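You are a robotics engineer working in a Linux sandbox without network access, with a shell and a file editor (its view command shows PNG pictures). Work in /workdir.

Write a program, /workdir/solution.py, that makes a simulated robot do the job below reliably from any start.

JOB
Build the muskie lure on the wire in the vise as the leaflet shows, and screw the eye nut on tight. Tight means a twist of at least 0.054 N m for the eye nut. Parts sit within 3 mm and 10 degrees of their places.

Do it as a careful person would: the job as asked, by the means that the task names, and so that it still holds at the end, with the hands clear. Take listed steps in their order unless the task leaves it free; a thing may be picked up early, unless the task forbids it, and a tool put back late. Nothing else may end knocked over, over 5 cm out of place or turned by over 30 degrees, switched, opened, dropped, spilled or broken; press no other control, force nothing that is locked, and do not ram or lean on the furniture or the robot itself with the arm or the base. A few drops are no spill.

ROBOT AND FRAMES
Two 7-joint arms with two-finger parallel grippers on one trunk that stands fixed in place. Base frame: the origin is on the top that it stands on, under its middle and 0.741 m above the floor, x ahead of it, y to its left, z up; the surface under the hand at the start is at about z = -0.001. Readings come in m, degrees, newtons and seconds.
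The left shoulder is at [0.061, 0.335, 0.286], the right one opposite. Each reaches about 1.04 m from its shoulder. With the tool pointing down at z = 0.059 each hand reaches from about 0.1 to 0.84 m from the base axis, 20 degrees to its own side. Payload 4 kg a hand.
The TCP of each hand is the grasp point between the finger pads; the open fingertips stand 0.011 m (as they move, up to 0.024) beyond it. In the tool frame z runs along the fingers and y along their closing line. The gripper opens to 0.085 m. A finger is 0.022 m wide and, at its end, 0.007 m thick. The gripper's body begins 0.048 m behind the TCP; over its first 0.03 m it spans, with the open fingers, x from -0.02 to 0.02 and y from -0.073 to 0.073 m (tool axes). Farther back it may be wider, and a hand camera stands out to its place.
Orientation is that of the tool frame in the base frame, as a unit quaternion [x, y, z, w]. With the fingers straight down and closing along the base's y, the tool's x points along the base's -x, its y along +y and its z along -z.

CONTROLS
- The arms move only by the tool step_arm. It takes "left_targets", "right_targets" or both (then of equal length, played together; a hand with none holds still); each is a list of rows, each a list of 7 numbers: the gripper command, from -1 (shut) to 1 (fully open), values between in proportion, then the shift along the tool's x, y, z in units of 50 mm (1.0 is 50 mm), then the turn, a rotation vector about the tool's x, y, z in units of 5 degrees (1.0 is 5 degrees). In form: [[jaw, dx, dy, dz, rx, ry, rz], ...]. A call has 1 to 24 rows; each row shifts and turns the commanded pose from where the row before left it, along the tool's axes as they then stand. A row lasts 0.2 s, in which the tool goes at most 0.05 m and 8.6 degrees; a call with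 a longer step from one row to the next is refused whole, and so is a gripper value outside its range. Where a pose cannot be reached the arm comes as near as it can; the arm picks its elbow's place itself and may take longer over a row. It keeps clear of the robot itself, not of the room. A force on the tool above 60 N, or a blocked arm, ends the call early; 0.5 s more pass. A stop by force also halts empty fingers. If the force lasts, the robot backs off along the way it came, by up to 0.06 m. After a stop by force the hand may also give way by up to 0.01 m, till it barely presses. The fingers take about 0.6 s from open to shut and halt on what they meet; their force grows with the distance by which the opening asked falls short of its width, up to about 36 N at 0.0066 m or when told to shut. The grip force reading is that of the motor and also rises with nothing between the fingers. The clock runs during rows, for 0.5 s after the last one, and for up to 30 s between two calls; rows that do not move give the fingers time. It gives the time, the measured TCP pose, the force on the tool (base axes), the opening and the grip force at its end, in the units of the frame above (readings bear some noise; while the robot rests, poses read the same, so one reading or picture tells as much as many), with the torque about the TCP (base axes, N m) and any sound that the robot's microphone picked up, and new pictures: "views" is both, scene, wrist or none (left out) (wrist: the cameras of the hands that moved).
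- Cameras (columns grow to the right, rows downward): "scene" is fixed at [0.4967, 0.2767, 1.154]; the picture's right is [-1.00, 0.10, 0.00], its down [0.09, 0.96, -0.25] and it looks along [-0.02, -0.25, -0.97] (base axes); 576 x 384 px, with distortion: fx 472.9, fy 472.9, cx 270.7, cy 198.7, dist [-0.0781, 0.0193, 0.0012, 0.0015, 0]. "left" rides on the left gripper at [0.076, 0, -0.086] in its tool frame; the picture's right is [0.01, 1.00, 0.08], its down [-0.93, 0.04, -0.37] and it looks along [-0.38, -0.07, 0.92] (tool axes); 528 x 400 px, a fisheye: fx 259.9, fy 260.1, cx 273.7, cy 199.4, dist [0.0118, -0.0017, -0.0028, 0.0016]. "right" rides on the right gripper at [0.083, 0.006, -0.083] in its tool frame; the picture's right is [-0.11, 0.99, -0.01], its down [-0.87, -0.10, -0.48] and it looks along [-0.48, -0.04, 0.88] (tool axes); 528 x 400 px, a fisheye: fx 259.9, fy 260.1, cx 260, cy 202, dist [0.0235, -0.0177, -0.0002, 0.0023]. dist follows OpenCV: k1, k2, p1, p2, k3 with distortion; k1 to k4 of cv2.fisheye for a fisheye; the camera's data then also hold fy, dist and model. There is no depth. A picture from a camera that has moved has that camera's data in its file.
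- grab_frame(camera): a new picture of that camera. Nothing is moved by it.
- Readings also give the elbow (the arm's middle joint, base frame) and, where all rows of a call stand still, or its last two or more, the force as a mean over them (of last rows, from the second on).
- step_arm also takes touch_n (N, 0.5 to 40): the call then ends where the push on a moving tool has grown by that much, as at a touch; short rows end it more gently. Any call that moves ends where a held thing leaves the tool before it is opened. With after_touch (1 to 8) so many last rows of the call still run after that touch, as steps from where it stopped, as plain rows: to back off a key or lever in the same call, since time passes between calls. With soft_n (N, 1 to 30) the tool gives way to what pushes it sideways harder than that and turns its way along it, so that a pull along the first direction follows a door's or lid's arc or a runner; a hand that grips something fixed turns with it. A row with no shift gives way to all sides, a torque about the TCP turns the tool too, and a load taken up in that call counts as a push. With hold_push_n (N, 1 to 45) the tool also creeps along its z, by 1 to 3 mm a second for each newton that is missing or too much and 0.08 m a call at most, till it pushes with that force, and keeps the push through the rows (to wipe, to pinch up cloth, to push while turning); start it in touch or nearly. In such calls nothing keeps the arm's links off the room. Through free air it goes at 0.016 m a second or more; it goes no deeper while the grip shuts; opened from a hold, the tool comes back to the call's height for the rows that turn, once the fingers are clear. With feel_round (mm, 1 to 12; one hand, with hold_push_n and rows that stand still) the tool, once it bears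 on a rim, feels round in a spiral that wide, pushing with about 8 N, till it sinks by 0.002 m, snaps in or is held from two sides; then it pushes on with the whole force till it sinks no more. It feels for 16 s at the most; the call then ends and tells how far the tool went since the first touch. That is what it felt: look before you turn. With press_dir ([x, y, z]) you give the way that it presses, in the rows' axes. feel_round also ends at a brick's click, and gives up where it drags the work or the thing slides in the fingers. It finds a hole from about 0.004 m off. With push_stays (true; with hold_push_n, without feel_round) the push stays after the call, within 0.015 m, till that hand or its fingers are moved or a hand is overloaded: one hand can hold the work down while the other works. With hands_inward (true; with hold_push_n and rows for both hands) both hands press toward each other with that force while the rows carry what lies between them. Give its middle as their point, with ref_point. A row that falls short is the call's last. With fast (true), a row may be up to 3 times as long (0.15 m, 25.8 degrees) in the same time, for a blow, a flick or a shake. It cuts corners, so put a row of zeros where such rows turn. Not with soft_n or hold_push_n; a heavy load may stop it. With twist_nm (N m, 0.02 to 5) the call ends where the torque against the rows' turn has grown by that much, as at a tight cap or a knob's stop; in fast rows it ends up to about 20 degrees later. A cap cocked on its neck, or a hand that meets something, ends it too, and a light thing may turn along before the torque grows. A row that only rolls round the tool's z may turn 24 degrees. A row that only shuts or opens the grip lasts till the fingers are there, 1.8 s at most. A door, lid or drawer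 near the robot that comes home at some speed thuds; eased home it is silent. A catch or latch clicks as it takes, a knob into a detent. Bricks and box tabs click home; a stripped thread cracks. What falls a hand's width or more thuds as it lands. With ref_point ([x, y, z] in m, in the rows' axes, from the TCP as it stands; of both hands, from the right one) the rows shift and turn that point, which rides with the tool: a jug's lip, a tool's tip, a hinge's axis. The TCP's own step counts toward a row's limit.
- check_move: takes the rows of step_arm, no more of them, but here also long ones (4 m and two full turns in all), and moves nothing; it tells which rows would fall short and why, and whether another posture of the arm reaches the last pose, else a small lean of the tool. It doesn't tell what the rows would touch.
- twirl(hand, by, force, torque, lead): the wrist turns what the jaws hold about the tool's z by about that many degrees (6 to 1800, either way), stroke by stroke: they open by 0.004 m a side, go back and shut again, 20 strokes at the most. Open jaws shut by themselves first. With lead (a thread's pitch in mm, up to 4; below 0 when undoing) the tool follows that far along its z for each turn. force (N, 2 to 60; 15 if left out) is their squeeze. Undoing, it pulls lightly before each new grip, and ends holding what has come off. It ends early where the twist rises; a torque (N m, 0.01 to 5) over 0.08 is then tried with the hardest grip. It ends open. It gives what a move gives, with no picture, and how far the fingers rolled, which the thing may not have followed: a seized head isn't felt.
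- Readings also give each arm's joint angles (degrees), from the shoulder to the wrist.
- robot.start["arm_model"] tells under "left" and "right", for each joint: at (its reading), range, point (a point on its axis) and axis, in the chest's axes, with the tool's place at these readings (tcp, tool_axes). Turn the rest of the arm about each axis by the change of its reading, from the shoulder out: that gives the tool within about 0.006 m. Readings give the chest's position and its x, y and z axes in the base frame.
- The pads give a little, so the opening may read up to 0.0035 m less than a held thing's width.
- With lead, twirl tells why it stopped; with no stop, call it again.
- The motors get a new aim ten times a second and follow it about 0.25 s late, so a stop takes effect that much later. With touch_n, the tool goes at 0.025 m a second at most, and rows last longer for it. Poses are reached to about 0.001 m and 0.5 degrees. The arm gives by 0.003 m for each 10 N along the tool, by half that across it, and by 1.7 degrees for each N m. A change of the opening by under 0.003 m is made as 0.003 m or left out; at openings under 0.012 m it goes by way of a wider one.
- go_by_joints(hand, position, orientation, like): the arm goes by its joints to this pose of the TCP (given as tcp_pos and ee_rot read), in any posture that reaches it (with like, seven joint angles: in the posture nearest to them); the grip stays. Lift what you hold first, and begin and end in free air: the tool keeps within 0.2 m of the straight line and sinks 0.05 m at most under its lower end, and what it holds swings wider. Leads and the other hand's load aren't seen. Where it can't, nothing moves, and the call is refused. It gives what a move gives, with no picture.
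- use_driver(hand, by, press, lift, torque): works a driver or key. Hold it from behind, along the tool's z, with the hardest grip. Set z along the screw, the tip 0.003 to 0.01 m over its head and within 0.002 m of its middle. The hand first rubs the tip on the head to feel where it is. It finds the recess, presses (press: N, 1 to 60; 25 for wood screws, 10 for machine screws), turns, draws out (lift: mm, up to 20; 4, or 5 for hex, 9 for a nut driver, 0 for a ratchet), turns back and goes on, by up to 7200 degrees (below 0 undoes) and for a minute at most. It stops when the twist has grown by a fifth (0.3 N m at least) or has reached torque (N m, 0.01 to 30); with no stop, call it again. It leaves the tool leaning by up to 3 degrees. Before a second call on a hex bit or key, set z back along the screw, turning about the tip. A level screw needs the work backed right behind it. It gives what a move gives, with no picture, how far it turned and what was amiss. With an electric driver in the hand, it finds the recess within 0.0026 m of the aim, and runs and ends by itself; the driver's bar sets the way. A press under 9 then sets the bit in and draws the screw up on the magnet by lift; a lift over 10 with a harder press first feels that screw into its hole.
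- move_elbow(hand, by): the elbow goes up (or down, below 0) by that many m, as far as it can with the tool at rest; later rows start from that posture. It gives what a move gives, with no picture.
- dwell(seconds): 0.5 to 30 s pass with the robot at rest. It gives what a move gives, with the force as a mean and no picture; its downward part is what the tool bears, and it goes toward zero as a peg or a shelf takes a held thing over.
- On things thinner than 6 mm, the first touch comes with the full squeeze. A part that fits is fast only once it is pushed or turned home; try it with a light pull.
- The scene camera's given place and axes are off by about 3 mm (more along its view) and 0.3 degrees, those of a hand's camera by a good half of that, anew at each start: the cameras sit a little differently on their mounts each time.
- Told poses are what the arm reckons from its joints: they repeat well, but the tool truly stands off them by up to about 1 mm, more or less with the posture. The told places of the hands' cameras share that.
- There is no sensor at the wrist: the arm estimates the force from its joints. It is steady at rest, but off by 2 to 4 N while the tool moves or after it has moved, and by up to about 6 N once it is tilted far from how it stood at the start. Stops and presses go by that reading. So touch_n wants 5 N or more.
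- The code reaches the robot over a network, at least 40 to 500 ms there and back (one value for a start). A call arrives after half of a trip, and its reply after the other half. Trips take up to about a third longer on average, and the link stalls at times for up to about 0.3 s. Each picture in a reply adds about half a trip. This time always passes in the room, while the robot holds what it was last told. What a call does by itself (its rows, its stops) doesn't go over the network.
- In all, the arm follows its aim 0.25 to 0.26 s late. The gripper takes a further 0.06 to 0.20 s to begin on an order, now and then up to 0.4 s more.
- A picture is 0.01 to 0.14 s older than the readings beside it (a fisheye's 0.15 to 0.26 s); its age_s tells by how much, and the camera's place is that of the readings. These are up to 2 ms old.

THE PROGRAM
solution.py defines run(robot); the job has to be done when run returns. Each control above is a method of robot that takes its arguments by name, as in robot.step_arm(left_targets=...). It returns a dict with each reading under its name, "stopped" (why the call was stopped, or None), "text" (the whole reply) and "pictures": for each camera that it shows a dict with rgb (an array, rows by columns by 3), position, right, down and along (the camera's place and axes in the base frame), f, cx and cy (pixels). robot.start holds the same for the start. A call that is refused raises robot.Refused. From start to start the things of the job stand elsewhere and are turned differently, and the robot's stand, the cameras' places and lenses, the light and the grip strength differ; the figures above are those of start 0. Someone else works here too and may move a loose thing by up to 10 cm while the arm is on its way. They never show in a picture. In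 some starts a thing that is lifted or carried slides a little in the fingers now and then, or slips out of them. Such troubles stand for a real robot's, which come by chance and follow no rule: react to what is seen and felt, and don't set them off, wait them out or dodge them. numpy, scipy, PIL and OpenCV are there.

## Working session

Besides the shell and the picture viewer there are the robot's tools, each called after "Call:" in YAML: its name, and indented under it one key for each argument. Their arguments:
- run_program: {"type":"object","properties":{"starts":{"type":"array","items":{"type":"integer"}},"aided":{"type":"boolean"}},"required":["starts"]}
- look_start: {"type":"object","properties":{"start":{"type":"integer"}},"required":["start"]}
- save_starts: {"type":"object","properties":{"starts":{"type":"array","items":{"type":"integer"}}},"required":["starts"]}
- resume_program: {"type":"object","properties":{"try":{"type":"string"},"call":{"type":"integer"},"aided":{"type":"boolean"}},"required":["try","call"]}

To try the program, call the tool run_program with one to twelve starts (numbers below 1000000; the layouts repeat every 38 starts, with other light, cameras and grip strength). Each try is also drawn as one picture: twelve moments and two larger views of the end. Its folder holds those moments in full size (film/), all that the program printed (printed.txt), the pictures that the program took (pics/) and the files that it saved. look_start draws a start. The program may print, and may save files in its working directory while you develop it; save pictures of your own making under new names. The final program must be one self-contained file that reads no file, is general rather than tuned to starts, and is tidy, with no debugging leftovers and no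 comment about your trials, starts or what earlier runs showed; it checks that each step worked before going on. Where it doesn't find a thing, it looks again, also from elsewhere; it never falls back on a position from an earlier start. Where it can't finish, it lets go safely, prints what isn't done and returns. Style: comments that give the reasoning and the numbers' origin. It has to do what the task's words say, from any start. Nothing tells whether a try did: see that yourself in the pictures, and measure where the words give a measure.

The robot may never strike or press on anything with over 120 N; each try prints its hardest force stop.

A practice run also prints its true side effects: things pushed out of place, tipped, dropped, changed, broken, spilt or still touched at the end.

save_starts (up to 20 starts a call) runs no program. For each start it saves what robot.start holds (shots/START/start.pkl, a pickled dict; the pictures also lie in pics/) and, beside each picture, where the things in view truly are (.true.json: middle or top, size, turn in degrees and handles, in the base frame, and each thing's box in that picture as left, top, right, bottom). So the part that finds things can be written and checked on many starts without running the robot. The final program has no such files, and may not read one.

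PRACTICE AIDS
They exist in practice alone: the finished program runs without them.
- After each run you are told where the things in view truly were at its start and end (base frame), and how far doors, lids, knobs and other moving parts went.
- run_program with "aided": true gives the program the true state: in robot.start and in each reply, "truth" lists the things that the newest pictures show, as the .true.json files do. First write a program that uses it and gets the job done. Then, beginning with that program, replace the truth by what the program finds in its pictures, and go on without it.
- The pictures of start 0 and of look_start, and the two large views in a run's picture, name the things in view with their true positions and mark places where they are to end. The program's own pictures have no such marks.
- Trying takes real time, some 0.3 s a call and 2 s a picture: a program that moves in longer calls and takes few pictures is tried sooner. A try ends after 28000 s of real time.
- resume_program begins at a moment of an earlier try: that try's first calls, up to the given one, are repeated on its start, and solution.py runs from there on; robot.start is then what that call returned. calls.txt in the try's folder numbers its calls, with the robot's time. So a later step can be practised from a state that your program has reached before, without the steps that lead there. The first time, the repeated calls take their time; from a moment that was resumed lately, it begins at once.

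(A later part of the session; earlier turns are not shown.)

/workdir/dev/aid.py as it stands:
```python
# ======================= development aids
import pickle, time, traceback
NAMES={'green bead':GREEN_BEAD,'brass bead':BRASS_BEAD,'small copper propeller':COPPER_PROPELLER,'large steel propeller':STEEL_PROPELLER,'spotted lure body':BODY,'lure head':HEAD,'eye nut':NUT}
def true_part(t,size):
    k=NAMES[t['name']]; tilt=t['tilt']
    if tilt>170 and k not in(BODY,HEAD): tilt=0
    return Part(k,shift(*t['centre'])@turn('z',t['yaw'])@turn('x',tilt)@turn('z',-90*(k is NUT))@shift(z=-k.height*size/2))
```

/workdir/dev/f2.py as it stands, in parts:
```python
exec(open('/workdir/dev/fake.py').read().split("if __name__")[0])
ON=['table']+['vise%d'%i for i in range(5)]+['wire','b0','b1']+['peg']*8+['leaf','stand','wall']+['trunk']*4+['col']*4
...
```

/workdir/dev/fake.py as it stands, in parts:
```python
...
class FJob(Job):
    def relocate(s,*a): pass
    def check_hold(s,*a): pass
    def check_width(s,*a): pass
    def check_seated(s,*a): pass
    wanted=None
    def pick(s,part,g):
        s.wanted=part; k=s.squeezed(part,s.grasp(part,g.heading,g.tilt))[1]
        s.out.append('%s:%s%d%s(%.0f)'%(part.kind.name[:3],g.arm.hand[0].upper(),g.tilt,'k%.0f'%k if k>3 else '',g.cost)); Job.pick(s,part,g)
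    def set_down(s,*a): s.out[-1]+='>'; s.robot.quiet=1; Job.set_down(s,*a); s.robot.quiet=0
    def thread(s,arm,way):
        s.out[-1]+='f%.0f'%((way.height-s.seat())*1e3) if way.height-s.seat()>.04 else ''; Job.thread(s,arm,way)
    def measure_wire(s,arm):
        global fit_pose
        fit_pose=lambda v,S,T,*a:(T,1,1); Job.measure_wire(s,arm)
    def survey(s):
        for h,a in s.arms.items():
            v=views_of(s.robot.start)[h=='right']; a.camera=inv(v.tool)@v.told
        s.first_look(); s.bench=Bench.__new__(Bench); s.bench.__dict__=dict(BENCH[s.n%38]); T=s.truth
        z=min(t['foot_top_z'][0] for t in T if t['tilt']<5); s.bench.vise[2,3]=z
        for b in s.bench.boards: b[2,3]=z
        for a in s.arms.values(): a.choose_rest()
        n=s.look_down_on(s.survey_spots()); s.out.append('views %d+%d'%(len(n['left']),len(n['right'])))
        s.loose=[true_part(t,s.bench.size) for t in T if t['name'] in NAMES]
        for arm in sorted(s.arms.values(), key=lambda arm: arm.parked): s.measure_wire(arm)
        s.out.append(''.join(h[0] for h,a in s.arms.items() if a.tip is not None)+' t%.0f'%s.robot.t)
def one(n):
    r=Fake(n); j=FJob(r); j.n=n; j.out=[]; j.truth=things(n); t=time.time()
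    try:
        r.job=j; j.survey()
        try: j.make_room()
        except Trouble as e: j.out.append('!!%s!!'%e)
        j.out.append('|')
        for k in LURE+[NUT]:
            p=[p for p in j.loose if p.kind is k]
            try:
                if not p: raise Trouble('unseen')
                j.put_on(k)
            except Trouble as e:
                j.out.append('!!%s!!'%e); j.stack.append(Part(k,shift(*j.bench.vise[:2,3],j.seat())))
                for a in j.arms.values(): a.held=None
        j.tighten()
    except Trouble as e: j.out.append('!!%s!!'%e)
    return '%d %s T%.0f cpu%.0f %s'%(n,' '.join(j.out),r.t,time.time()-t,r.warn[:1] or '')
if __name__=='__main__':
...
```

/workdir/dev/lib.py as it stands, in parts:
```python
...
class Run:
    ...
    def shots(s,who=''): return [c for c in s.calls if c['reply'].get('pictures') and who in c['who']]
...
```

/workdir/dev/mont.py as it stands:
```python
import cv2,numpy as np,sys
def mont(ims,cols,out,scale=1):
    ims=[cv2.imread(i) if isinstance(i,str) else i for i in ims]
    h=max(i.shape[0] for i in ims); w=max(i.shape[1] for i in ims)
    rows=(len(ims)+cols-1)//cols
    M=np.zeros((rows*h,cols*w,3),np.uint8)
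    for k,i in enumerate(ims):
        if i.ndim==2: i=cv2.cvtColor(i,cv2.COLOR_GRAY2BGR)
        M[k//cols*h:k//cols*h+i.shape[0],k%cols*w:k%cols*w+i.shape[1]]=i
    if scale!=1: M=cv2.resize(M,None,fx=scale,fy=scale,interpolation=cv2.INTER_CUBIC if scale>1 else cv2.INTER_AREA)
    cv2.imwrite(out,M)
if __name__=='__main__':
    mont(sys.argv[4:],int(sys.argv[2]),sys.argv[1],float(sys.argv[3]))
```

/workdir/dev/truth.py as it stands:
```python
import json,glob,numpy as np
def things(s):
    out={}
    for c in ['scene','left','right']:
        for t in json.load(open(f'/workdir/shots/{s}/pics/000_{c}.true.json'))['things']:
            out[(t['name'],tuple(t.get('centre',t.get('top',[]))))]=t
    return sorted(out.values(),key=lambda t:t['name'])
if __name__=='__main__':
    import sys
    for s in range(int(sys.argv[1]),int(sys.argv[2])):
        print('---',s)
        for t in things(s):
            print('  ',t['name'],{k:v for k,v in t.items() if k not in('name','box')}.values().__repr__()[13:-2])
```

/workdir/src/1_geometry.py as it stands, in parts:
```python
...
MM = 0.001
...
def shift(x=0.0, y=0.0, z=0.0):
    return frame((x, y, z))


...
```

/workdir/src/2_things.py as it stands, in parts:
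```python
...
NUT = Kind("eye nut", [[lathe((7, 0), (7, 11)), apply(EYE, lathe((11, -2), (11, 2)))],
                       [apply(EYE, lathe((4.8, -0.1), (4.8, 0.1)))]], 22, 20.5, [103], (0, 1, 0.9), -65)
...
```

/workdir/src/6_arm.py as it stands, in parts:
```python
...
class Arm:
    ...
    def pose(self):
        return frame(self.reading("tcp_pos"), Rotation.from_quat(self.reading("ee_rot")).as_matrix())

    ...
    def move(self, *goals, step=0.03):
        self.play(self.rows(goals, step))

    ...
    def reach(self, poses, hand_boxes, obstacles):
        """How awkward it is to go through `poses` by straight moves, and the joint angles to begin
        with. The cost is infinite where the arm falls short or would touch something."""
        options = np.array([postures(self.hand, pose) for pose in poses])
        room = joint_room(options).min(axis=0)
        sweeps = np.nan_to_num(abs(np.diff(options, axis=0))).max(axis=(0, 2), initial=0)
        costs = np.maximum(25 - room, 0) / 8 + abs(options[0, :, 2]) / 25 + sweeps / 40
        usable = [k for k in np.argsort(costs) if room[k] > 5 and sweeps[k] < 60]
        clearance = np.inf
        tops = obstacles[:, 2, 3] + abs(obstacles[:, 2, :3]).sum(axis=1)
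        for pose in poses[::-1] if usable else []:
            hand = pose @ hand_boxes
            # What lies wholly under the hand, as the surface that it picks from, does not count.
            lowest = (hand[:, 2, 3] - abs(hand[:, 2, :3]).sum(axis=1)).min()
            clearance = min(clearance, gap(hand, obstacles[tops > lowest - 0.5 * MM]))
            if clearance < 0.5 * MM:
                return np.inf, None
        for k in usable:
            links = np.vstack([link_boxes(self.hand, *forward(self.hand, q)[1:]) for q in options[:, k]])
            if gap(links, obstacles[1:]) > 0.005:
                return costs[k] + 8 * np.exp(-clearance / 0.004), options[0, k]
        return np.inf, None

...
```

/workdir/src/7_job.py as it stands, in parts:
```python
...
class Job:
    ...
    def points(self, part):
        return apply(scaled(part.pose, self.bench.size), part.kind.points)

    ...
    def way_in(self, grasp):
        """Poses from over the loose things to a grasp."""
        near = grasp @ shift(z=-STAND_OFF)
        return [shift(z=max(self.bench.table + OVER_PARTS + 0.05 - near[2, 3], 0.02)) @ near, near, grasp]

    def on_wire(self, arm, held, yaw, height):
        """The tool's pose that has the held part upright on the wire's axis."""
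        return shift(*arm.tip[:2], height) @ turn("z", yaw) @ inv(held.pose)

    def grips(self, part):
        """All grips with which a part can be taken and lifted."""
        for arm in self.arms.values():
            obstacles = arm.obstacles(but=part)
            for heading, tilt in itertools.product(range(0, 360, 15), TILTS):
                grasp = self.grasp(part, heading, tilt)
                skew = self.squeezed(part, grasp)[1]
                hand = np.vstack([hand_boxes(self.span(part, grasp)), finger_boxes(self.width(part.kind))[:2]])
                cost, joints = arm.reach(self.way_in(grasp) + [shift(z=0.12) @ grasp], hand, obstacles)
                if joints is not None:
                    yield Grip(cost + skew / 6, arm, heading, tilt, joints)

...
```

```bash
cd /workdir/dev; timeout 575 python fake.py $(seq 19 37)
```

```text
19 views 5+2 lr t187 !!no arm can take the eye nut!! | gre:L53(5) cop:L-25(1)> !!no arm can take the copper propeller!! bra:R44(5) spo:R44(3) bra:L35(3) red:L25(3) ste:R0(4) !!no arm can take the eye nut!! T669 cpu61 
20 views 7+0 lr t136 | !!no arm can take the green bead!! !!no arm can take the copper propeller!! bra:R53(3) spo:L-44(4) bra:R25(3) red:L25(2) !!no arm can take the steel propeller!! !!no arm can take the eye nut!! T483 cpu22 
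21 views 3+5 lr t144 bra:R60(3)> | gre:R-44(5) !!no arm can take the copper propeller!! bra:L53(4) spo:L44(4) !!no arm can take the brass bead!! red:R12(2) ste:L12(3) eye:R25(5) !!the eye nut does not go onto the wire!! T749 cpu38 [('hit', 'right', 'tighten', -11, 15, 'trunk')]
22 views 4+4 lr t138 | gre:L44(8)f50 !!no arm can take the copper propeller!! bra:R53(4) spo:L-44(3) bra:L25(3) red:R35(2) !!no arm can take the steel propeller!! eye:R60k30(6)> !!no arm can take the eye nut!! T584 cpu36 
23 views 6+1 lr t132 !!no arm can take the eye nut!! | gre:L44(5) cop:L44(5) !!no arm can take the brass bead!! spo:L0(2) !!no arm can take the brass bead!! !!no arm can take the red head!! ste:R25(2) !!no arm can take the eye nut!! T441 cpu18 
24 views 2+5 lr t164 | !!no arm can take the green bead!! !!no arm can take the copper propeller!! !!no arm can take the brass bead!! spo:L-12(3) !!no arm can take the brass bead!! !!no arm can take the red head!! !!no arm can take the steel propeller!! !!no arm can take the eye nut!! T345 cpu14 
25 views 4+3 lr t138 | gre:R-44(7) !!no arm can take the copper propeller!! bra:R-44(6) spo:R-44(3) bra:L25(3) red:L-12(1)> red:R-35k11(8) !!no arm can take the steel propeller!! eye:R12(5) !!the eye nut does not go onto the wire!! T699 cpu41 
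26 views 6+2 lr t159 | !!no arm can take the green bead!! !!no arm can take the copper propeller!! !!no arm can take the brass bead!! spo:L-12(3) !!no arm can take the brass bead!! !!no arm can take the red head!! !!no arm can take the steel propeller!! !!no arm can take the eye nut!! T330 cpu13 
27 views 2+6 lr t141 | gre:L53(3) !!no arm can take the copper propeller!! !!no arm can take the brass bead!! spo:L25(3) !!no arm can take the brass bead!! !!no arm can take the red head!! ste:L25(2) !!no arm can take the eye nut!! T399 cpu19 
28 views 6+2 lr t132 bra:R60(5)> | !!no arm can take the green bead!! !!no arm can take the copper propeller!! bra:L53(4) spo:L44(3) !!no arm can take the brass bead!! red:R12(2) !!no arm can take the steel propeller!! !!no arm can take the eye nut!! T465 cpu21 
29 views 6+2 lr t159 | !!no arm can take the green bead!! !!no arm can take the copper propeller!! bra:R44(4) spo:R0(4) bra:R53(9) red:R0(2) !!no arm can take the steel propeller!! !!no arm can take the eye nut!! T467 cpu23 [('hit', 'right', 'tighten', -2, 16, 'trunk')]
30 views 6+1 lr t128 | gre:L60(4) cop:L-12(4)> !!no arm can take the copper propeller!! bra:L44(5) spo:R12(3) bra:L25(3) !!no arm can take the red head!! ste:L-35k75(17)> !!no arm can take the steel propeller!! !!no arm can take the eye nut!! T544 cpu82 
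31 views 3+5 lr t144 | !!no arm can take the green bead!! !!no arm can take the copper propeller!! bra:R44(4) spo:R0(2) !!no arm can take the brass bead!! !!no arm can take the red head!! !!no arm can take the steel propeller!! !!no arm can take the eye nut!! T389 cpu15 
32 views 6+2 lr t145 !!no arm can take the copper propeller!! | !!no arm can take the green bead!! !!no arm can take the copper propeller!! !!no arm can take the brass bead!! spo:L0(3) !!no arm can take the brass bead!! !!no arm can take the red head!! !!no arm can take the steel propeller!! !!no arm can take the eye nut!! T331 cpu14 
33 views 0+7 lr t121 | !!no arm can take the green bead!! !!no arm can take the copper propeller!! bra:L60(4) spo:R44(3) bra:R25(3) !!no arm can take the red head!! !!no arm can take the steel propeller!! eye:R12(5) !!the eye nut does not go onto the wire!! T539 cpu16 
34 views 0+8 lr t129 | !!no arm can take the green bead!! !!no arm can take the copper propeller!! !!no arm can take the brass bead!! spo:L44(3) !!no arm can take the brass bead!! red:R0(2) !!no arm can take the steel propeller!! !!no arm can take the eye nut!! T361 cpu15 
35 views 4+3 lr t139 !!no arm can take the brass bead!! | gre:L53(4) cop:R60k15(6) !!no arm can take the brass bead!! spo:R-12(3) !!no arm can take the brass bead!! red:L44(2) ste:L12(3) !!no arm can take the eye nut!! T523 cpu19 
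36 views 5+3 lr t176 | !!no arm can take the green bead!! cop:L44(8) !!no arm can take the brass bead!! spo:R0(3) !!no arm can take the brass bead!! red:R-25(1)> red:L-25k5(8) ste:R0(3) !!no arm can take the eye nut!! T588 cpu30 [('hit', 'right', 'tighten', -9, 15, 'trunk')]
37 views 4+3 lr t128 | !!no arm can take the green bead!! !!no arm can take the copper propeller!! bra:R44(4) spo:R44(3) bra:L25(2) red:L0(3) !!no arm can take the steel propeller!! !!no arm can take the eye nut!! T442 cpu19 
```

```bash
cd /workdir; python - <<'E'
p='src/7_job.py'; s=open(p).read()
s=s.replace("cost, joints = arm.reach(self.way_in(grasp) + [shift(z=0.12) @ grasp], hand, obstacles)","cost, joints = arm.reach([*self.way_in(shift(z=1.5 * MM) @ grasp), shift(z=0.12) @ grasp], hand, obstacles)")
open(p,'w').write(s)
p='src/6_arm.py'; s=open(p).read()
s=s.replace("tops > lowest - 0.5 * MM","tops > lowest")
open(p,'w').write(s)
p='dev/fake.py'; s=open(p).read()
s=s.replace("    wanted=None\n","""    wanted=None
    def find_tip(s,arm,yaw):
        if arm.held.kind is NUT: arm.move(s.on_wire(arm,arm.held,yaw,arm.tip[2]-.002))
        else: Job.find_tip(s,arm,yaw)
""")
s=s.replace("        for arm in sorted(s.arms.values(), key=lambda arm: arm.parked): s.measure_wire","        for p in s.loose: p.pose[2,3]+=max(z-s.points(p)[:,2].min(),0)\n        for arm in sorted(s.arms.values(), key=lambda arm: arm.parked): s.measure_wire")
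s=s.replace("return '%d %s T","j.out=j.out[2:]\n    return '%d %s T")
open(p,'w').write(s)
E
cd dev; (timeout 1700 python fake.py > fake.out 2>&1; cat fake.out)
```

```text
Still running in the background as job /tmp/bash_jobs.1000/17ad7d3b1c59 (pid 3855).
```

```bash
cd /workdir/dev; python - <<'E'
exec(open("/workdir/dev/lib.py").read())
for n in ('015_start9','015_start31'):
    R=Run(n); last=None
    for c in R.shots():
        t=[t for t in c['reply']['truth'] if 'copper' in t['name']]
        if t and c['reply']['time']<265 and c['reply']['time']>100: print(c['reply']['time'],c['who'],t[0]['centre'],t[0]['yaw'])
E
sleep 100; cat fake.out
```

```text
105.6 survey/survey/measure_wire/look_from [0.419, 0.147, 0.003] -103.0
112.0 survey/survey/measure_wire/look_from [0.419, 0.147, 0.003] -103.0
117.5 survey/survey/measure_wire/look_from [0.419, 0.147, 0.003] -103.0
133.5 survey/survey/measure_wire/look_from [0.419, 0.147, 0.003] -103.0
140.2 survey/survey/measure_wire/look_from [0.419, 0.147, 0.003] -103.0
144.1 survey/survey/measure_wire/look_from [0.419, 0.147, 0.003] -103.0
178.7 fetch/pick/pick [0.419, 0.147, 0.003] -103.0
181.1 fetch/pick/pick [0.419, 0.147, 0.003] -103.0
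188.2 fetch/pick/pick [0.419, 0.147, 0.003] -103.0
193.1 thread/find_tip [0.419, 0.147, 0.003] -103.0
198.3 thread/find_tip [0.419, 0.147, 0.003] -103.0
203.3 thread/find_tip [0.419, 0.147, 0.003] -103.0
208.2 thread/find_tip [0.419, 0.147, 0.003] -103.0
213.2 thread/find_tip [0.419, 0.147, 0.003] -103.0
225.5 thread/let_go [0.419, 0.147, 0.003] -103.0
259.2 fetch/pick/pick [0.419, 0.147, 0.003] -103.0
261.8 fetch/pick/pick [0.494, 0.087, 0.003] -105.0
100.9 survey/survey/measure_wire/look_from [0.407, 0.009, -0.001] 108.0
104.5 survey/survey/measure_wire/look_from [0.407, 0.009, -0.001] 108.0
119.3 survey/survey/measure_wire/look_from [0.407, 0.009, -0.001] 108.0
124.7 survey/survey/measure_wire/look_from [0.407, 0.009, -0.001] 108.0
129.9 survey/survey/measure_wire/look_from [0.407, 0.009, -0.001] 108.0
150.1 fetch/pick/pick [0.407, 0.009, -0.001] 108.0
152.6 fetch/pick/pick [0.407, 0.009, -0.001] 108.0
159.1 fetch/pick/pick [0.407, 0.009, -0.001] 108.0
163.9 thread/find_tip [0.407, 0.009, -0.001] 108.0
176.3 thread/let_go [0.407, 0.009, -0.001] 108.0
194.3 fetch/pick/pick [0.407, 0.009, -0.001] 108.0
196.7 fetch/pick/pick [0.431, -0.067, -0.001] 103.0
201.9 fetch/pick/pick [0.431, -0.067, -0.001] 103.0
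204.3 fetch/pick/pick [0.431, -0.067, -0.001] 103.0
210.9 fetch/pick/pick [0.431, -0.068, 0.115] 103.0
230.1 thread/find_tip [0.527, -0.043, 0.227] 2.0
241.5 thread/let_go [0.527, -0.043, 0.054] 1.0
0 red:L60(4)> | gre:R60(4) cop:R44k15(7) bra:R53(3) spo:R-44(3) bra:L25(2) red:L25(2) ste:L25(3) eye:R-35k45(9)> eye:R35k9(5) T762 cpu46 
1 | gre:L60(5) cop:R44(6) bra:R53(6) spo:L-12(3) bra:R25(2) red:R25(3) ste:R-12(3) eye:L44k45(12)> eye:R53k9(6) T749 cpu49 
2 | gre:L-44(6) cop:R44(7) bra:L44(4) spo:L44(3) bra:R35(3) red:R0(2) ste:L0(3) eye:L60k15(8) T700 cpu29 [('hit', 'right', 'tighten', -13, 15, 'trunk')]
3 | gre:L44(4) cop:L53(6) bra:L60(4) spo:R0(2) bra:R35(3) red:R25(2) ste:L25(2) eye:L60(5) T603 cpu27 
4 | gre:R60(4) !!the left arm finds no free way!! cop:L-44k75(15)> cop:L44(6) bra:R60(7) !!the left arm finds no free way!! spo:L0(3) bra:L12(4) !!no arm can take the red head!! ste:L12(3) eye:L60(4) T571 cpu43 
5 | gre:L60(8) cop:L53k15(7) bra:L44(4) spo:L53(3) bra:R25(2) !!no arm can take the red head!! ste:R0(3) eye:R25(10) T602 cpu22 
6 | gre:L44(4)f50 !!no arm can take the copper propeller!! bra:L53(4) spo:R-44(3) !!unseen!! red:R35(5) ste:L12(3) eye:R25(7) T528 cpu17 
7 | gre:R44(6)f50 cop:R0(0)> cop:R44(6) bra:L53(4) spo:L53(3) bra:L25(2) red:R12(3) ste:L12(5) eye:L25(8) T751 cpu46 
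8 | gre:L60(5) cop:L-12(1)> cop:R53(4) bra:R53(3) spo:L0(3) bra:R25(3) red:R25(2) ste:L0(3) eye:R35(7) T731 cpu51 
9 | gre:R44(6)f50 cop:L44(4) bra:R44(5) spo:L44(3) bra:L25(3) red:L-35(4) ste:R-12(3) eye:R0(1)> eye:L35(4) T759 cpu53 
10 | gre:R53(4) cop:R-35(8) bra:R53(3) spo:L12(3) bra:R35(4) red:L12(2) ste:R60k60(18)> ste:R25(2) eye:L35(9) T729 cpu31 
11 cop:L60(2)> | gre:L53(5) cop:L60(5) bra:R53(4) spo:R44(3) !!unseen!! red:L35(3) ste:L25(2) !!no arm can take the eye nut!! T560 cpu23 
12 | gre:L60(3) cop:R0(0)> cop:R35(7) bra:R44(4) spo:L0(2) !!unseen!! red:R25(2) ste:L0(3) eye:R-12k15(6)> eye:L60(4) T776 cpu58 [('hit', 'right', 'tighten', -2, 15, 'trunk')]
13 | gre:R44(4) cop:L-35k30(11)> cop:L44(4) bra:L44(3) spo:R0(3) bra:R25(3) red:L-44k4(6) ste:L25(2) eye:R12(9) T734 cpu45 
14 | gre:L44(5)f50 cop:L44(6) bra:L44(4) spo:R-12(3) bra:R25(2) red:R25(2) ste:L25(2) eye:L0(0)> eye:R44(4) T714 cpu41 
15 | gre:L35(5)f50 !!no arm can take the copper propeller!! !!unseen!! spo:L0(3) !!unseen!! red:L35(2) ste:L25(2) eye:L12(0)> eye:L44(5) T490 cpu33 
16 | !!unseen!! cop:L35(7)f50 bra:R53(3) spo:R0(2) !!unseen!! red:L35(2) ste:L12(2) eye:L35(9) T532 cpu17 
17 | !!no arm can take the green bead!! cop:R0(0)> cop:L53(4) bra:R44(5) spo:L-44(4) bra:L25(2) red:R25(3) ste:R-25k45(9)> ste:L25(2) eye:R-25k60(12)> eye:R12k11(5) T810 cpu90 [('hit', 'right', 'tighten', -3, 15, 'trunk')]
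18 bra:L60(4)> | gre:L53(4) cop:R12(2)> cop:L53(7) bra:L60(4) spo:R0(2) !!unseen!! red:R25(2) ste:R25(3) eye:L0(1)> eye:L60(3) T765 cpu71 
19 !!no arm can take the eye nut!! | gre:L44(5)f50 cop:L-25(1)> cop:R44(8)f50 bra:R44(5) spo:R44(4) bra:L35(3) red:L35(2) ste:R0(4) !!no arm can take the eye nut!! T708 cpu50 
20 | !!no arm can take the green bead!! cop:R44(8) bra:R53(3) spo:L-44(4) bra:R12(3) red:L25(2) ste:R12(3) eye:R25(4) T602 cpu23 
21 bra:R60(2)> | gre:R-44(5) cop:R0(0)> cop:L44(6) bra:L53(4) spo:L44(4) bra:L25(3) red:R12(2) ste:L12(3) eye:R25(5) T784 cpu57 
22 | gre:L44(7)f50 cop:R0(1)> cop:L44(4) bra:R53(4) spo:L-44(3) bra:R44(3) red:R35(2) ste:L12(3) eye:R60k30(6)> eye:R60k6(4) T759 cpu47 
23 !!no arm can take the eye nut!! | gre:L44(5) cop:L44(5) bra:R44(3) spo:L0(2) bra:R25(2) red:R25(1) ste:R25(2) !!no arm can take the eye nut!! T564 cpu21 
24 | gre:L60(4) cop:L0(1)> cop:R44(5)f50 bra:L44(4) spo:L12(3) bra:R25(3) red:L25(2) ste:L12(3) eye:L-12(0)> eye:L12(4) T755 cpu73 
25 | gre:R-44(7) cop:R0(2)> cop:R35(8)f50 bra:R-44(6) spo:R-44(3) bra:L25(2) red:L-12(1)> red:R-35k3(7) ste:L0(3) eye:L25(6) T751 cpu64 
26 | gre:L44(4)f50 cop:L44(10) !!no arm can take the brass bead!! spo:L-12(3) !!no arm can take the brass bead!! red:R12(3) ste:R25(3) eye:R25(5) T550 cpu23 [('hit', 'right', 'pick', -1, 0, 'b1')]
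27 | gre:L53(3) cop:L-44(10) bra:L44(4) spo:L12(3) bra:L0(4) red:L25(2) ste:L25(2) eye:L53(5) T603 cpu29 
28 bra:R60(5)> | gre:L44(5)f50 cop:R44(5) bra:L53(3) spo:L44(3) bra:L25(3) red:R12(2) ste:L12(3) eye:R12(1)> eye:R35(4) T755 cpu37 
29 | gre:L60(4) cop:L-35(10)f50 bra:R44(4) spo:R0(4) bra:L44(8) red:R0(2) ste:L0(3) eye:R-12k75(16)> eye:L25k12(5) T759 cpu35 
30 | gre:L60(4) cop:L-12(4)> cop:R44(4) bra:L44(5) spo:R12(3) bra:L25(3) red:L25(3) ste:L-35k75(16)> ste:R25(2) eye:L-12k15(8)> eye:L60(4) T790 cpu53 [('hit', 'left', 'pick', -3, 11, -18)]
31 | gre:R53(4) cop:R44(6) bra:R44(4) spo:R0(2) bra:L25(2) red:L25(2) ste:L25(2) eye:L12(5) T644 cpu18 
32 !!no arm can take the copper propeller!! | gre:L60(8) !!the left arm finds no free way!! !!no arm can take the copper propeller!! bra:R44(5) spo:L0(3) bra:L25(3) red:R25(2) ste:L-12(3) eye:L60(7) T592 cpu24 
33 | gre:R-25(8)> gre:R44(5)f50 cop:L60(5) bra:L53(4) spo:R44(3) bra:R25(3) red:R12(2) ste:R25(2) eye:R60(5) T669 cpu23 
```

```bash
cd /workdir; ls; wc -l src/* dev/*.py; cat dev/build.sh
```

```text
dev
pics
runs
shots
solution.py
src
start0
view
   201 src/1_geometry.py
    91 src/2_things.py
   202 src/3_vision.py
   123 src/4_bench.py
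   218 src/6_arm.py
   407 src/7_job.py
    10 dev/a1.py
    33 dev/a2.py
    16 dev/a3.py
    14 dev/a4.py
    18 dev/a5.py
    24 dev/a6.py
    11 dev/a7.py
     7 dev/aid.py
    26 dev/aided1.py
    81 dev/base0.py
    47 dev/cam.py
    44 dev/e1.py
    39 dev/e2.py
    37 dev/e3.py
    31 dev/e4.py
    25 dev/e5.py
    28 dev/e6.py
     7 dev/e7.py
     9 dev/e8.py
    17 dev/f2.py
    88 dev/fake.py
    11 dev/grid.py
    35 dev/kin.py
    65 dev/lib.py
    13 dev/mont.py
    10 dev/orth.py
    35 dev/rec.py
     9 dev/st.py
    23 dev/state.py
     7 dev/t2.py
     9 dev/t3.py
    13 dev/truth.py
    20 dev/x1.py
    26 dev/x2.py
  2130 total
#!/bin/sh
# usage: build.sh [extra files]  -> solution.py
cd /workdir && cat src/[0-9]_*.py "$@" > solution.py
```

```bash
cd /workdir; cat src/1_geometry.py src/2_things.py
```

```text
"""Build the muskie lure on the wire in the vise and screw the eye nut on tight."""
import itertools
from dataclasses import dataclass
from functools import cached_property
from typing import NamedTuple

import cv2
import numpy as np
from numpy.linalg import inv, norm
from scipy.spatial.transform import Rotation

MM = 0.001
UP = np.array([0.0, 0.0, 1.0])


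class Trouble(Exception):
    """A step did not work; the message says what was seen or felt."""


# ---------------------------------------------------------------- geometry
# Poses are 4 x 4 matrices, lengths are metres and angles degrees.

def frame(place=(0, 0, 0), axes=np.eye(3)):
    pose = np.eye(4)
    pose[:3, :3], pose[:3, 3] = axes, place
    return pose


def shift(x=0.0, y=0.0, z=0.0):
    return frame((x, y, z))


def turn(axis, degrees):
    """A turn about "x", "y" or "z"; an array of angles gives a stack of poses."""
    i, j = {"x": (1, 2), "y": (2, 0), "z": (0, 1)}[axis]
    cos, sin = np.cos(np.radians(degrees)), np.sin(np.radians(degrees))
    pose = np.zeros(np.shape(degrees) + (4, 4)) + np.eye(4)
    pose[..., i, i], pose[..., j, j], pose[..., j, i], pose[..., i, j] = cos, cos, sin, -sin
    return pose


def apply(pose, points):
    return np.asarray(points) @ pose[:3, :3].T + pose[:3, 3]


def unit(vectors):
    return vectors / (norm(vectors, axis=-1, keepdims=True) + 1e-12)


def turn_between(first, second):
    """Rotation vector in degrees from one pose to another, in the first one's axes."""
    return Rotation.from_matrix(first[:3, :3].T @ second[:3, :3]).as_rotvec(degrees=True)


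def bearing(vector):
    return np.degrees(np.arctan2(vector[1], vector[0]))


def lean_of(pose):
    return np.degrees(np.arccos(np.clip(pose[2, 2], -1, 1)))


def pointing(heading, tilt):
    """Tool axes with a level closing line: the camera is on the side of `heading`, and
    the fingers swing from straight down towards that side by `tilt`."""
    return turn("z", heading) @ turn("x", 180) @ turn("y", tilt)


def box(x, y, z):
    """The matrix that maps the cube [-1, 1]^3 onto a box. Each span is in millimetres,
    either (from, to) or a half width."""
    spans = MM * np.array([(-s, s) if np.isscalar(s) else s for s in (x, y, z)], float)
    return frame(spans.mean(axis=1), np.diag(np.ptp(spans, axis=1) / 2))


def beam(start, end, half_width):
    """A box of square section from one point to another."""
    along = np.subtract(end, start)
    across = unit(np.cross(along, (0.01, 0, 1)))
    axes = [half_width * across, half_width * np.cross(unit(along), across), along / 2]
    return frame(np.add(start, end) / 2, np.transpose(axes))


def grown(boxes, margin):
    boxes = np.array(boxes)
    boxes[..., :3, :3] *= 1 + margin / norm(boxes[..., :3, :3], axis=-2, keepdims=True)
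    return boxes


def corners(one_box):
    return apply(one_box, list(itertools.product((-1, 1), repeat=3)))


def gap(first, second):
    """Least clearance between two sets of boxes by the separating axis test: never more
    than the true distance, and negative where they overlap."""
    edges_a, edges_b = first[:, :3, :3].swapaxes(1, 2), second[:, :3, :3].swapaxes(1, 2)
    apart = first[:, None, :3, 3] - second[None, :, :3, 3]
    # A ball round each first box rules most pairs out cheaply; gaps over 5 cm never matter.
    outside = abs(np.einsum("abk,bjk->abj", apart, unit(edges_b))) - norm(edges_b, axis=-1)
    rough = norm(np.maximum(outside, 0), axis=-1) - norm(edges_a, axis=(1, 2))[:, None]
    i, j = np.nonzero(rough < 0.05)
    a, b = edges_a[i], edges_b[j]
    crossed = np.cross(unit(a)[:, :, None], unit(b)[:, None]).reshape(-1, 9, 3) + 1e-7
    axes = unit(np.concatenate([a, b, crossed], axis=1))
    reach = abs(axes @ np.concatenate([a, b], axis=1).swapaxes(1, 2)).sum(axis=-1)
    return (abs(axes @ apart[i, j, :, None])[..., 0] - reach).max(axis=-1).min(initial=0.05)


# ---------------------------------------------------------------- the robot's shape
# The chain of robot.start["arm_model"] in closed form: the joints turn alternately about
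# z and y, and the two arms mirror each other.
SIDE = {"left": 1, "right": -1}
JOINT_SIGNS = {"left": np.array([-1, 1, 1, 1, 1, 1, 1]), "right": np.array([1, 1, -1, 1, -1, 1, -1])}
JOINT_LOW = np.array([-175, -126, -175, 2, -175, -117, -175])
JOINT_HIGH = np.array([175, 126, 175, 145, 175, 117, 175])
SHOULDER = {hand: np.array([0.06, 0.33 * side, 0.2859]) for hand, side in SIDE.items()}
UPPER_ARM, FOREARM, WRIST_TO_TCP = 0.42076, 0.31436, 0.3096
SHOULDER_OFFSET, ELBOW_OFFSET = 0.01175, 0.01275


def forward(hand, joints):
    """The tool's pose and the places of the elbow and the wrist."""
    q, side = joints * JOINT_SIGNS[hand], SIDE[hand]
    about_z, about_y = turn("z", q + [0, 0, 0, 0, 0, 0, 180]), turn("y", q)
    elbow = (frame(SHOULDER[hand]) @ about_z[0] @ about_y[1]
             @ shift(0, side * SHOULDER_OFFSET, UPPER_ARM) @ about_z[2])
    wrist = elbow @ about_y[3] @ shift(0, -side * ELBOW_OFFSET, FOREARM)
    tool = wrist @ about_z[4] @ about_y[5] @ about_z[6] @ shift(z=WRIST_TO_TCP)
    return tool, elbow[:3, 3], wrist[:3, 3]


def postures(hand, tool, swivels=(0, 15, -15, 35, -35, 60, -60)):
    """Joint angles that reach a pose, one row for each swivel of the upper arm away from
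    the wrist's bearing and each bend of the wrist; rows out of reach hold NaN."""
    side = SIDE[hand]
    wrist = apply(tool, (0, 0, -WRIST_TO_TCP)) - SHOULDER[hand]
    q1 = bearing(wrist) + np.repeat(swivels, 2)
    bend = np.tile((1, -1), len(swivels))
    v = wrist @ turn("z", q1)[:, :3, :3] - (0, side * SHOULDER_OFFSET, 0)
    square = (v ** 2).sum(axis=1) + UPPER_ARM ** 2 - FOREARM ** 2 - ELBOW_OFFSET ** 2
    with np.errstate(invalid="ignore"):
        q2 = np.degrees(np.arctan2(v[:, 0], v[:, 2])
                        - np.arccos(square / (2 * UPPER_ARM * np.hypot(v[:, 0], v[:, 2]))))
        u = np.einsum("ni,nij->nj", v, turn("y", q2)[:, :3, :3]) - (0, 0, UPPER_ARM)
        q4 = np.degrees(np.arccos(u[:, 2] / FOREARM))
    q3 = np.degrees(np.arctan2(u[:, 1], u[:, 0])
                    + np.arctan2(side * ELBOW_OFFSET, FOREARM * np.sin(np.radians(q4))))
    m = (turn("z", q1) @ turn("y", q2) @ turn("z", q3) @ turn("y", q4)).swapaxes(1, 2) @ tool
    q5 = np.degrees(np.arctan2(bend * m[:, 1, 2], bend * m[:, 0, 2]))
    q6 = bend * np.degrees(np.arccos(np.clip(m[:, 2, 2], -1, 1)))
    q7 = np.degrees(np.arctan2(bend * m[:, 2, 1], -bend * m[:, 2, 0])) - 180
    return (np.stack([q1, q2, q3, q4, q5, q6, q7], axis=1) * JOINT_SIGNS[hand] + 180) % 360 - 180


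def joint_room(joints):
    """Degrees to the nearest joint limit or to a straight wrist, where rows follow badly."""
    room = np.minimum(joints - JOINT_LOW, JOINT_HIGH - joints).min(axis=-1)
    return np.nan_to_num(np.minimum(room, abs(joints[..., 5]) - 5), nan=-180)


def fingertip(opening):
    """How far the tips stand beyond the TCP: the linkage's arc from 11 mm open to 24 mm shut."""
    return 0.024 - 10 * (opening / 2 - 0.0063) ** 2


def finger_boxes(opening):
    """Two pads, then their backs, joints and knuckles, in the tool frame."""
    y, z = opening / 2 / MM, fingertip(opening) / MM
    finger = [box(11, (y, y + 7.5), (z - 37.5, z)),
              box(8, (y + 7, y + 14), (z - 40, z - 8)),
              box(20, (y + 1, y + 33), (z - 62, z - 38)),
              box(20, (6, 56 + 0.4 * y), (-78, z - 55))]
    return np.array([mirror @ piece for piece in finger for mirror in turn("z", [0, 180])])


# Palm, neck, body, plug, camera, its bracket and the wrist module, as the hands see each other.
HAND_BOXES = np.array([box(20, 40, (-78, -48)), box(32, 40, (-100, -78)), box(38, 38, (-310, -100)),
                       box((-58, -30), 18, (-120, -81)), box((62, 104), 22, (-120, -76)),
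                       box((36, 90), 20, (-137, -116)), box((0, 80), 46, (-172, -137))])
# The trunk's foot, bracket, pole and head, which the cameras show between the arms.
TRUNK_BOXES = np.array([box(52, 52, (0, 100)), box((-120, 72), 40, (100, 125)),
                        beam((0, 0, 0.11), (-0.2, 0, 0.99), 0.025), box((-280, -50), 130, (620, 950))])
COLUMN_BOXES = {hand: np.array([shift(*place[:2]) @ box(50, 50, (0, 350)),
                                shift(*place[:2]) @ box(62, 62, (-10, 8))])
                for hand, place in SHOULDER.items()}


def hand_boxes(opening):
    """The hand in the tool frame; all but the fingers' ends keeps a little extra room."""
    fingers = finger_boxes(opening)
    return np.vstack([fingers[:4], grown(fingers[4:], 1.5 * MM), grown(HAND_BOXES, 3 * MM)])


def link_boxes(hand, elbow, wrist):
    """Upper arm and forearm: tubes of 46 mm radius and a little play."""
    upper, fore = unit(elbow - SHOULDER[hand]), unit(wrist - elbow)
    return np.array([beam(SHOULDER[hand] + 0.12 * upper, elbow + 0.05 * upper, 0.052),
                     beam(elbow - 0.03 * fore, wrist + 0.045 * fore, 0.052)])


# ---------------------------------------------------------------- the things' shapes
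# Millimetres at nominal size, read off rectified close-ups. A shape is a list of groups of
# like colour; a group is a list of convex pieces, and a piece is a cloud of points.

def lathe(*profile):
    """Points of a body turned about z, from (radius, height) pairs."""
    around = np.radians(np.arange(0, 360, 15))
    return MM * np.array([(r * np.cos(a), r * np.sin(a), z) for r, z in profile for a in around])


SEAT_HEIGHT, WIRE_HEIGHT, WIRE_RADIUS = 43, 211, 1.5
VISE_BOXES = np.array([box(35, 30, (0, 10)), box(57, 12, (0, 7)),       # foot and bolted tabs
                       box(14, 12, (0, 31)), box(8, 33, (0, 28)),       # jaws and clamp screw
                       box(9, 7, (0, SEAT_HEIGHT))])                    # the wire's eye and stop
WIRE_BOX = box(WIRE_RADIUS, WIRE_RADIUS, (0, WIRE_HEIGHT))
VISE_SHAPE = [[corners(VISE_BOXES[0]), corners(box(57, 12, (0, 4)))],
              [lathe((6.5, SEAT_HEIGHT - 2), (6.5, SEAT_HEIGHT))]]
WIRE_SHAPE = [[lathe((WIRE_RADIUS, 100), (WIRE_RADIUS, WIRE_HEIGHT - 2), (0.6, WIRE_HEIGHT))]]
BOARD_BOX = box(85, 75, (0, 14))
# One peg is tall; a board's outline does not tell its ends apart, so both may be.
PEG_BOXES = np.array([shift(MM * x, MM * y) @ box(1.5, 1.5, (0, 43 if x * y < 0 else 22))
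                      for x in (-45, 45) for y in (-40, 40)])
LEAFLET_BOX = turn("x", 60) @ box(207, (0, 300), 1)   # origin: middle of its lower edge
LEAFLET_STAND = box(190, (75, 195), (0, 130))
BOARD_SHAPE, LEAFLET_SHAPE = [[corners(BOARD_BOX)]], [[corners(LEAFLET_BOX)]]


@dataclass(eq=False)
class Kind:
    """A kind of part. Its origin is the lower mouth of its bore, and z runs up the wire."""
    name: str
    shape: list
    width: float        # between the pads
    waist: float        # height at which the pads take it
    rests: list         # ways in which it can lie, as turns about y from upright
    across: tuple       # how much of a closing line along its x, y and z is left once the pads squeeze
    best_tilt: float    # of the tool, with the part upright

    @cached_property
    def points(self):
        return np.vstack(self.shape[0])

    @cached_property
    def height(self):
        return self.points[:, 2].max()

    @cached_property
    def hull(self):
        return box(*np.transpose([self.points.min(axis=0), self.points.max(axis=0)]) / MM)

    @cached_property
    def is_flat(self):
        return self.across != ROUND


@dataclass(eq=False)
class Part:
    kind: Kind
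    pose: np.ndarray


def bead(radius, height):
    return [[lathe(*((radius * (1 - 0.24 * t * t), height * (1 + t) / 2) for t in np.linspace(-1, 1, 5)))]]


def propeller(reach, breadth):
    """A hub and two flat oval blades, pitched against each other."""
    oval = lathe((1, -0.4), (1, 0.4)) * ((reach - 4) / 2, breadth / 2, 1)
    blade = shift(MM * (reach + 4) / 2, 0, 6 * MM) @ turn("x", 25)
    return [[lathe((6, 0), (6, 12)), apply(blade, oval), apply(turn("z", 180) @ blade, oval)]]


ROUND = (1, 1, 0)
EYE = shift(z=20.5 * MM) @ turn("y", 90)
# At 25 degrees of tilt the wire passes between the palm and the camera, so a part can be led
# down it, and the camera looks into the bore. The tall body shows its foot only to an upright
# tool. The nut lies flat, and the quarter turn is shared between taking it and setting it on.
GREEN_BEAD = Kind("green bead", bead(8.4, 14), 16.8, 7, [0, 90], ROUND, 25)
BRASS_BEAD = Kind("brass bead", bead(7.3, 11), 14.6, 5.5, [0, 90], ROUND, 25)
COPPER_PROPELLER = Kind("copper propeller", propeller(26, 14), 12, 6, [0], (0.4, 1, 0), 25)
STEEL_PROPELLER = Kind("steel propeller", propeller(38, 18), 12, 6, [0], (0.4, 1, 0), 25)
BODY = Kind("spotted body", [[lathe((6, 0), (9.5, 15), (12.8, 35), (14.7, 55), (15, 70))]],
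            30, 62, [0, 83], ROUND, 0)
HEAD = Kind("red head", [[lathe((15, 0), (14.8, 7), (13, 16), (10, 24), (6, 30))]],
            30, 6, [0, 104], ROUND, 15)
NUT = Kind("eye nut", [[lathe((7, 0), (7, 11)), apply(EYE, lathe((11, -2), (11, 2)))],
                       [apply(EYE, lathe((4.8, -0.1), (4.8, 0.1)))]], 22, 20.5, [103], (0, 1, 0.9), -65)
# The leaflet's steps 2 to 8, from the bottom up; step 9 is the nut.
LURE = [GREEN_BEAD, COPPER_PROPELLER, BRASS_BEAD, BODY, BRASS_BEAD, HEAD, STEEL_PROPELLER]
```

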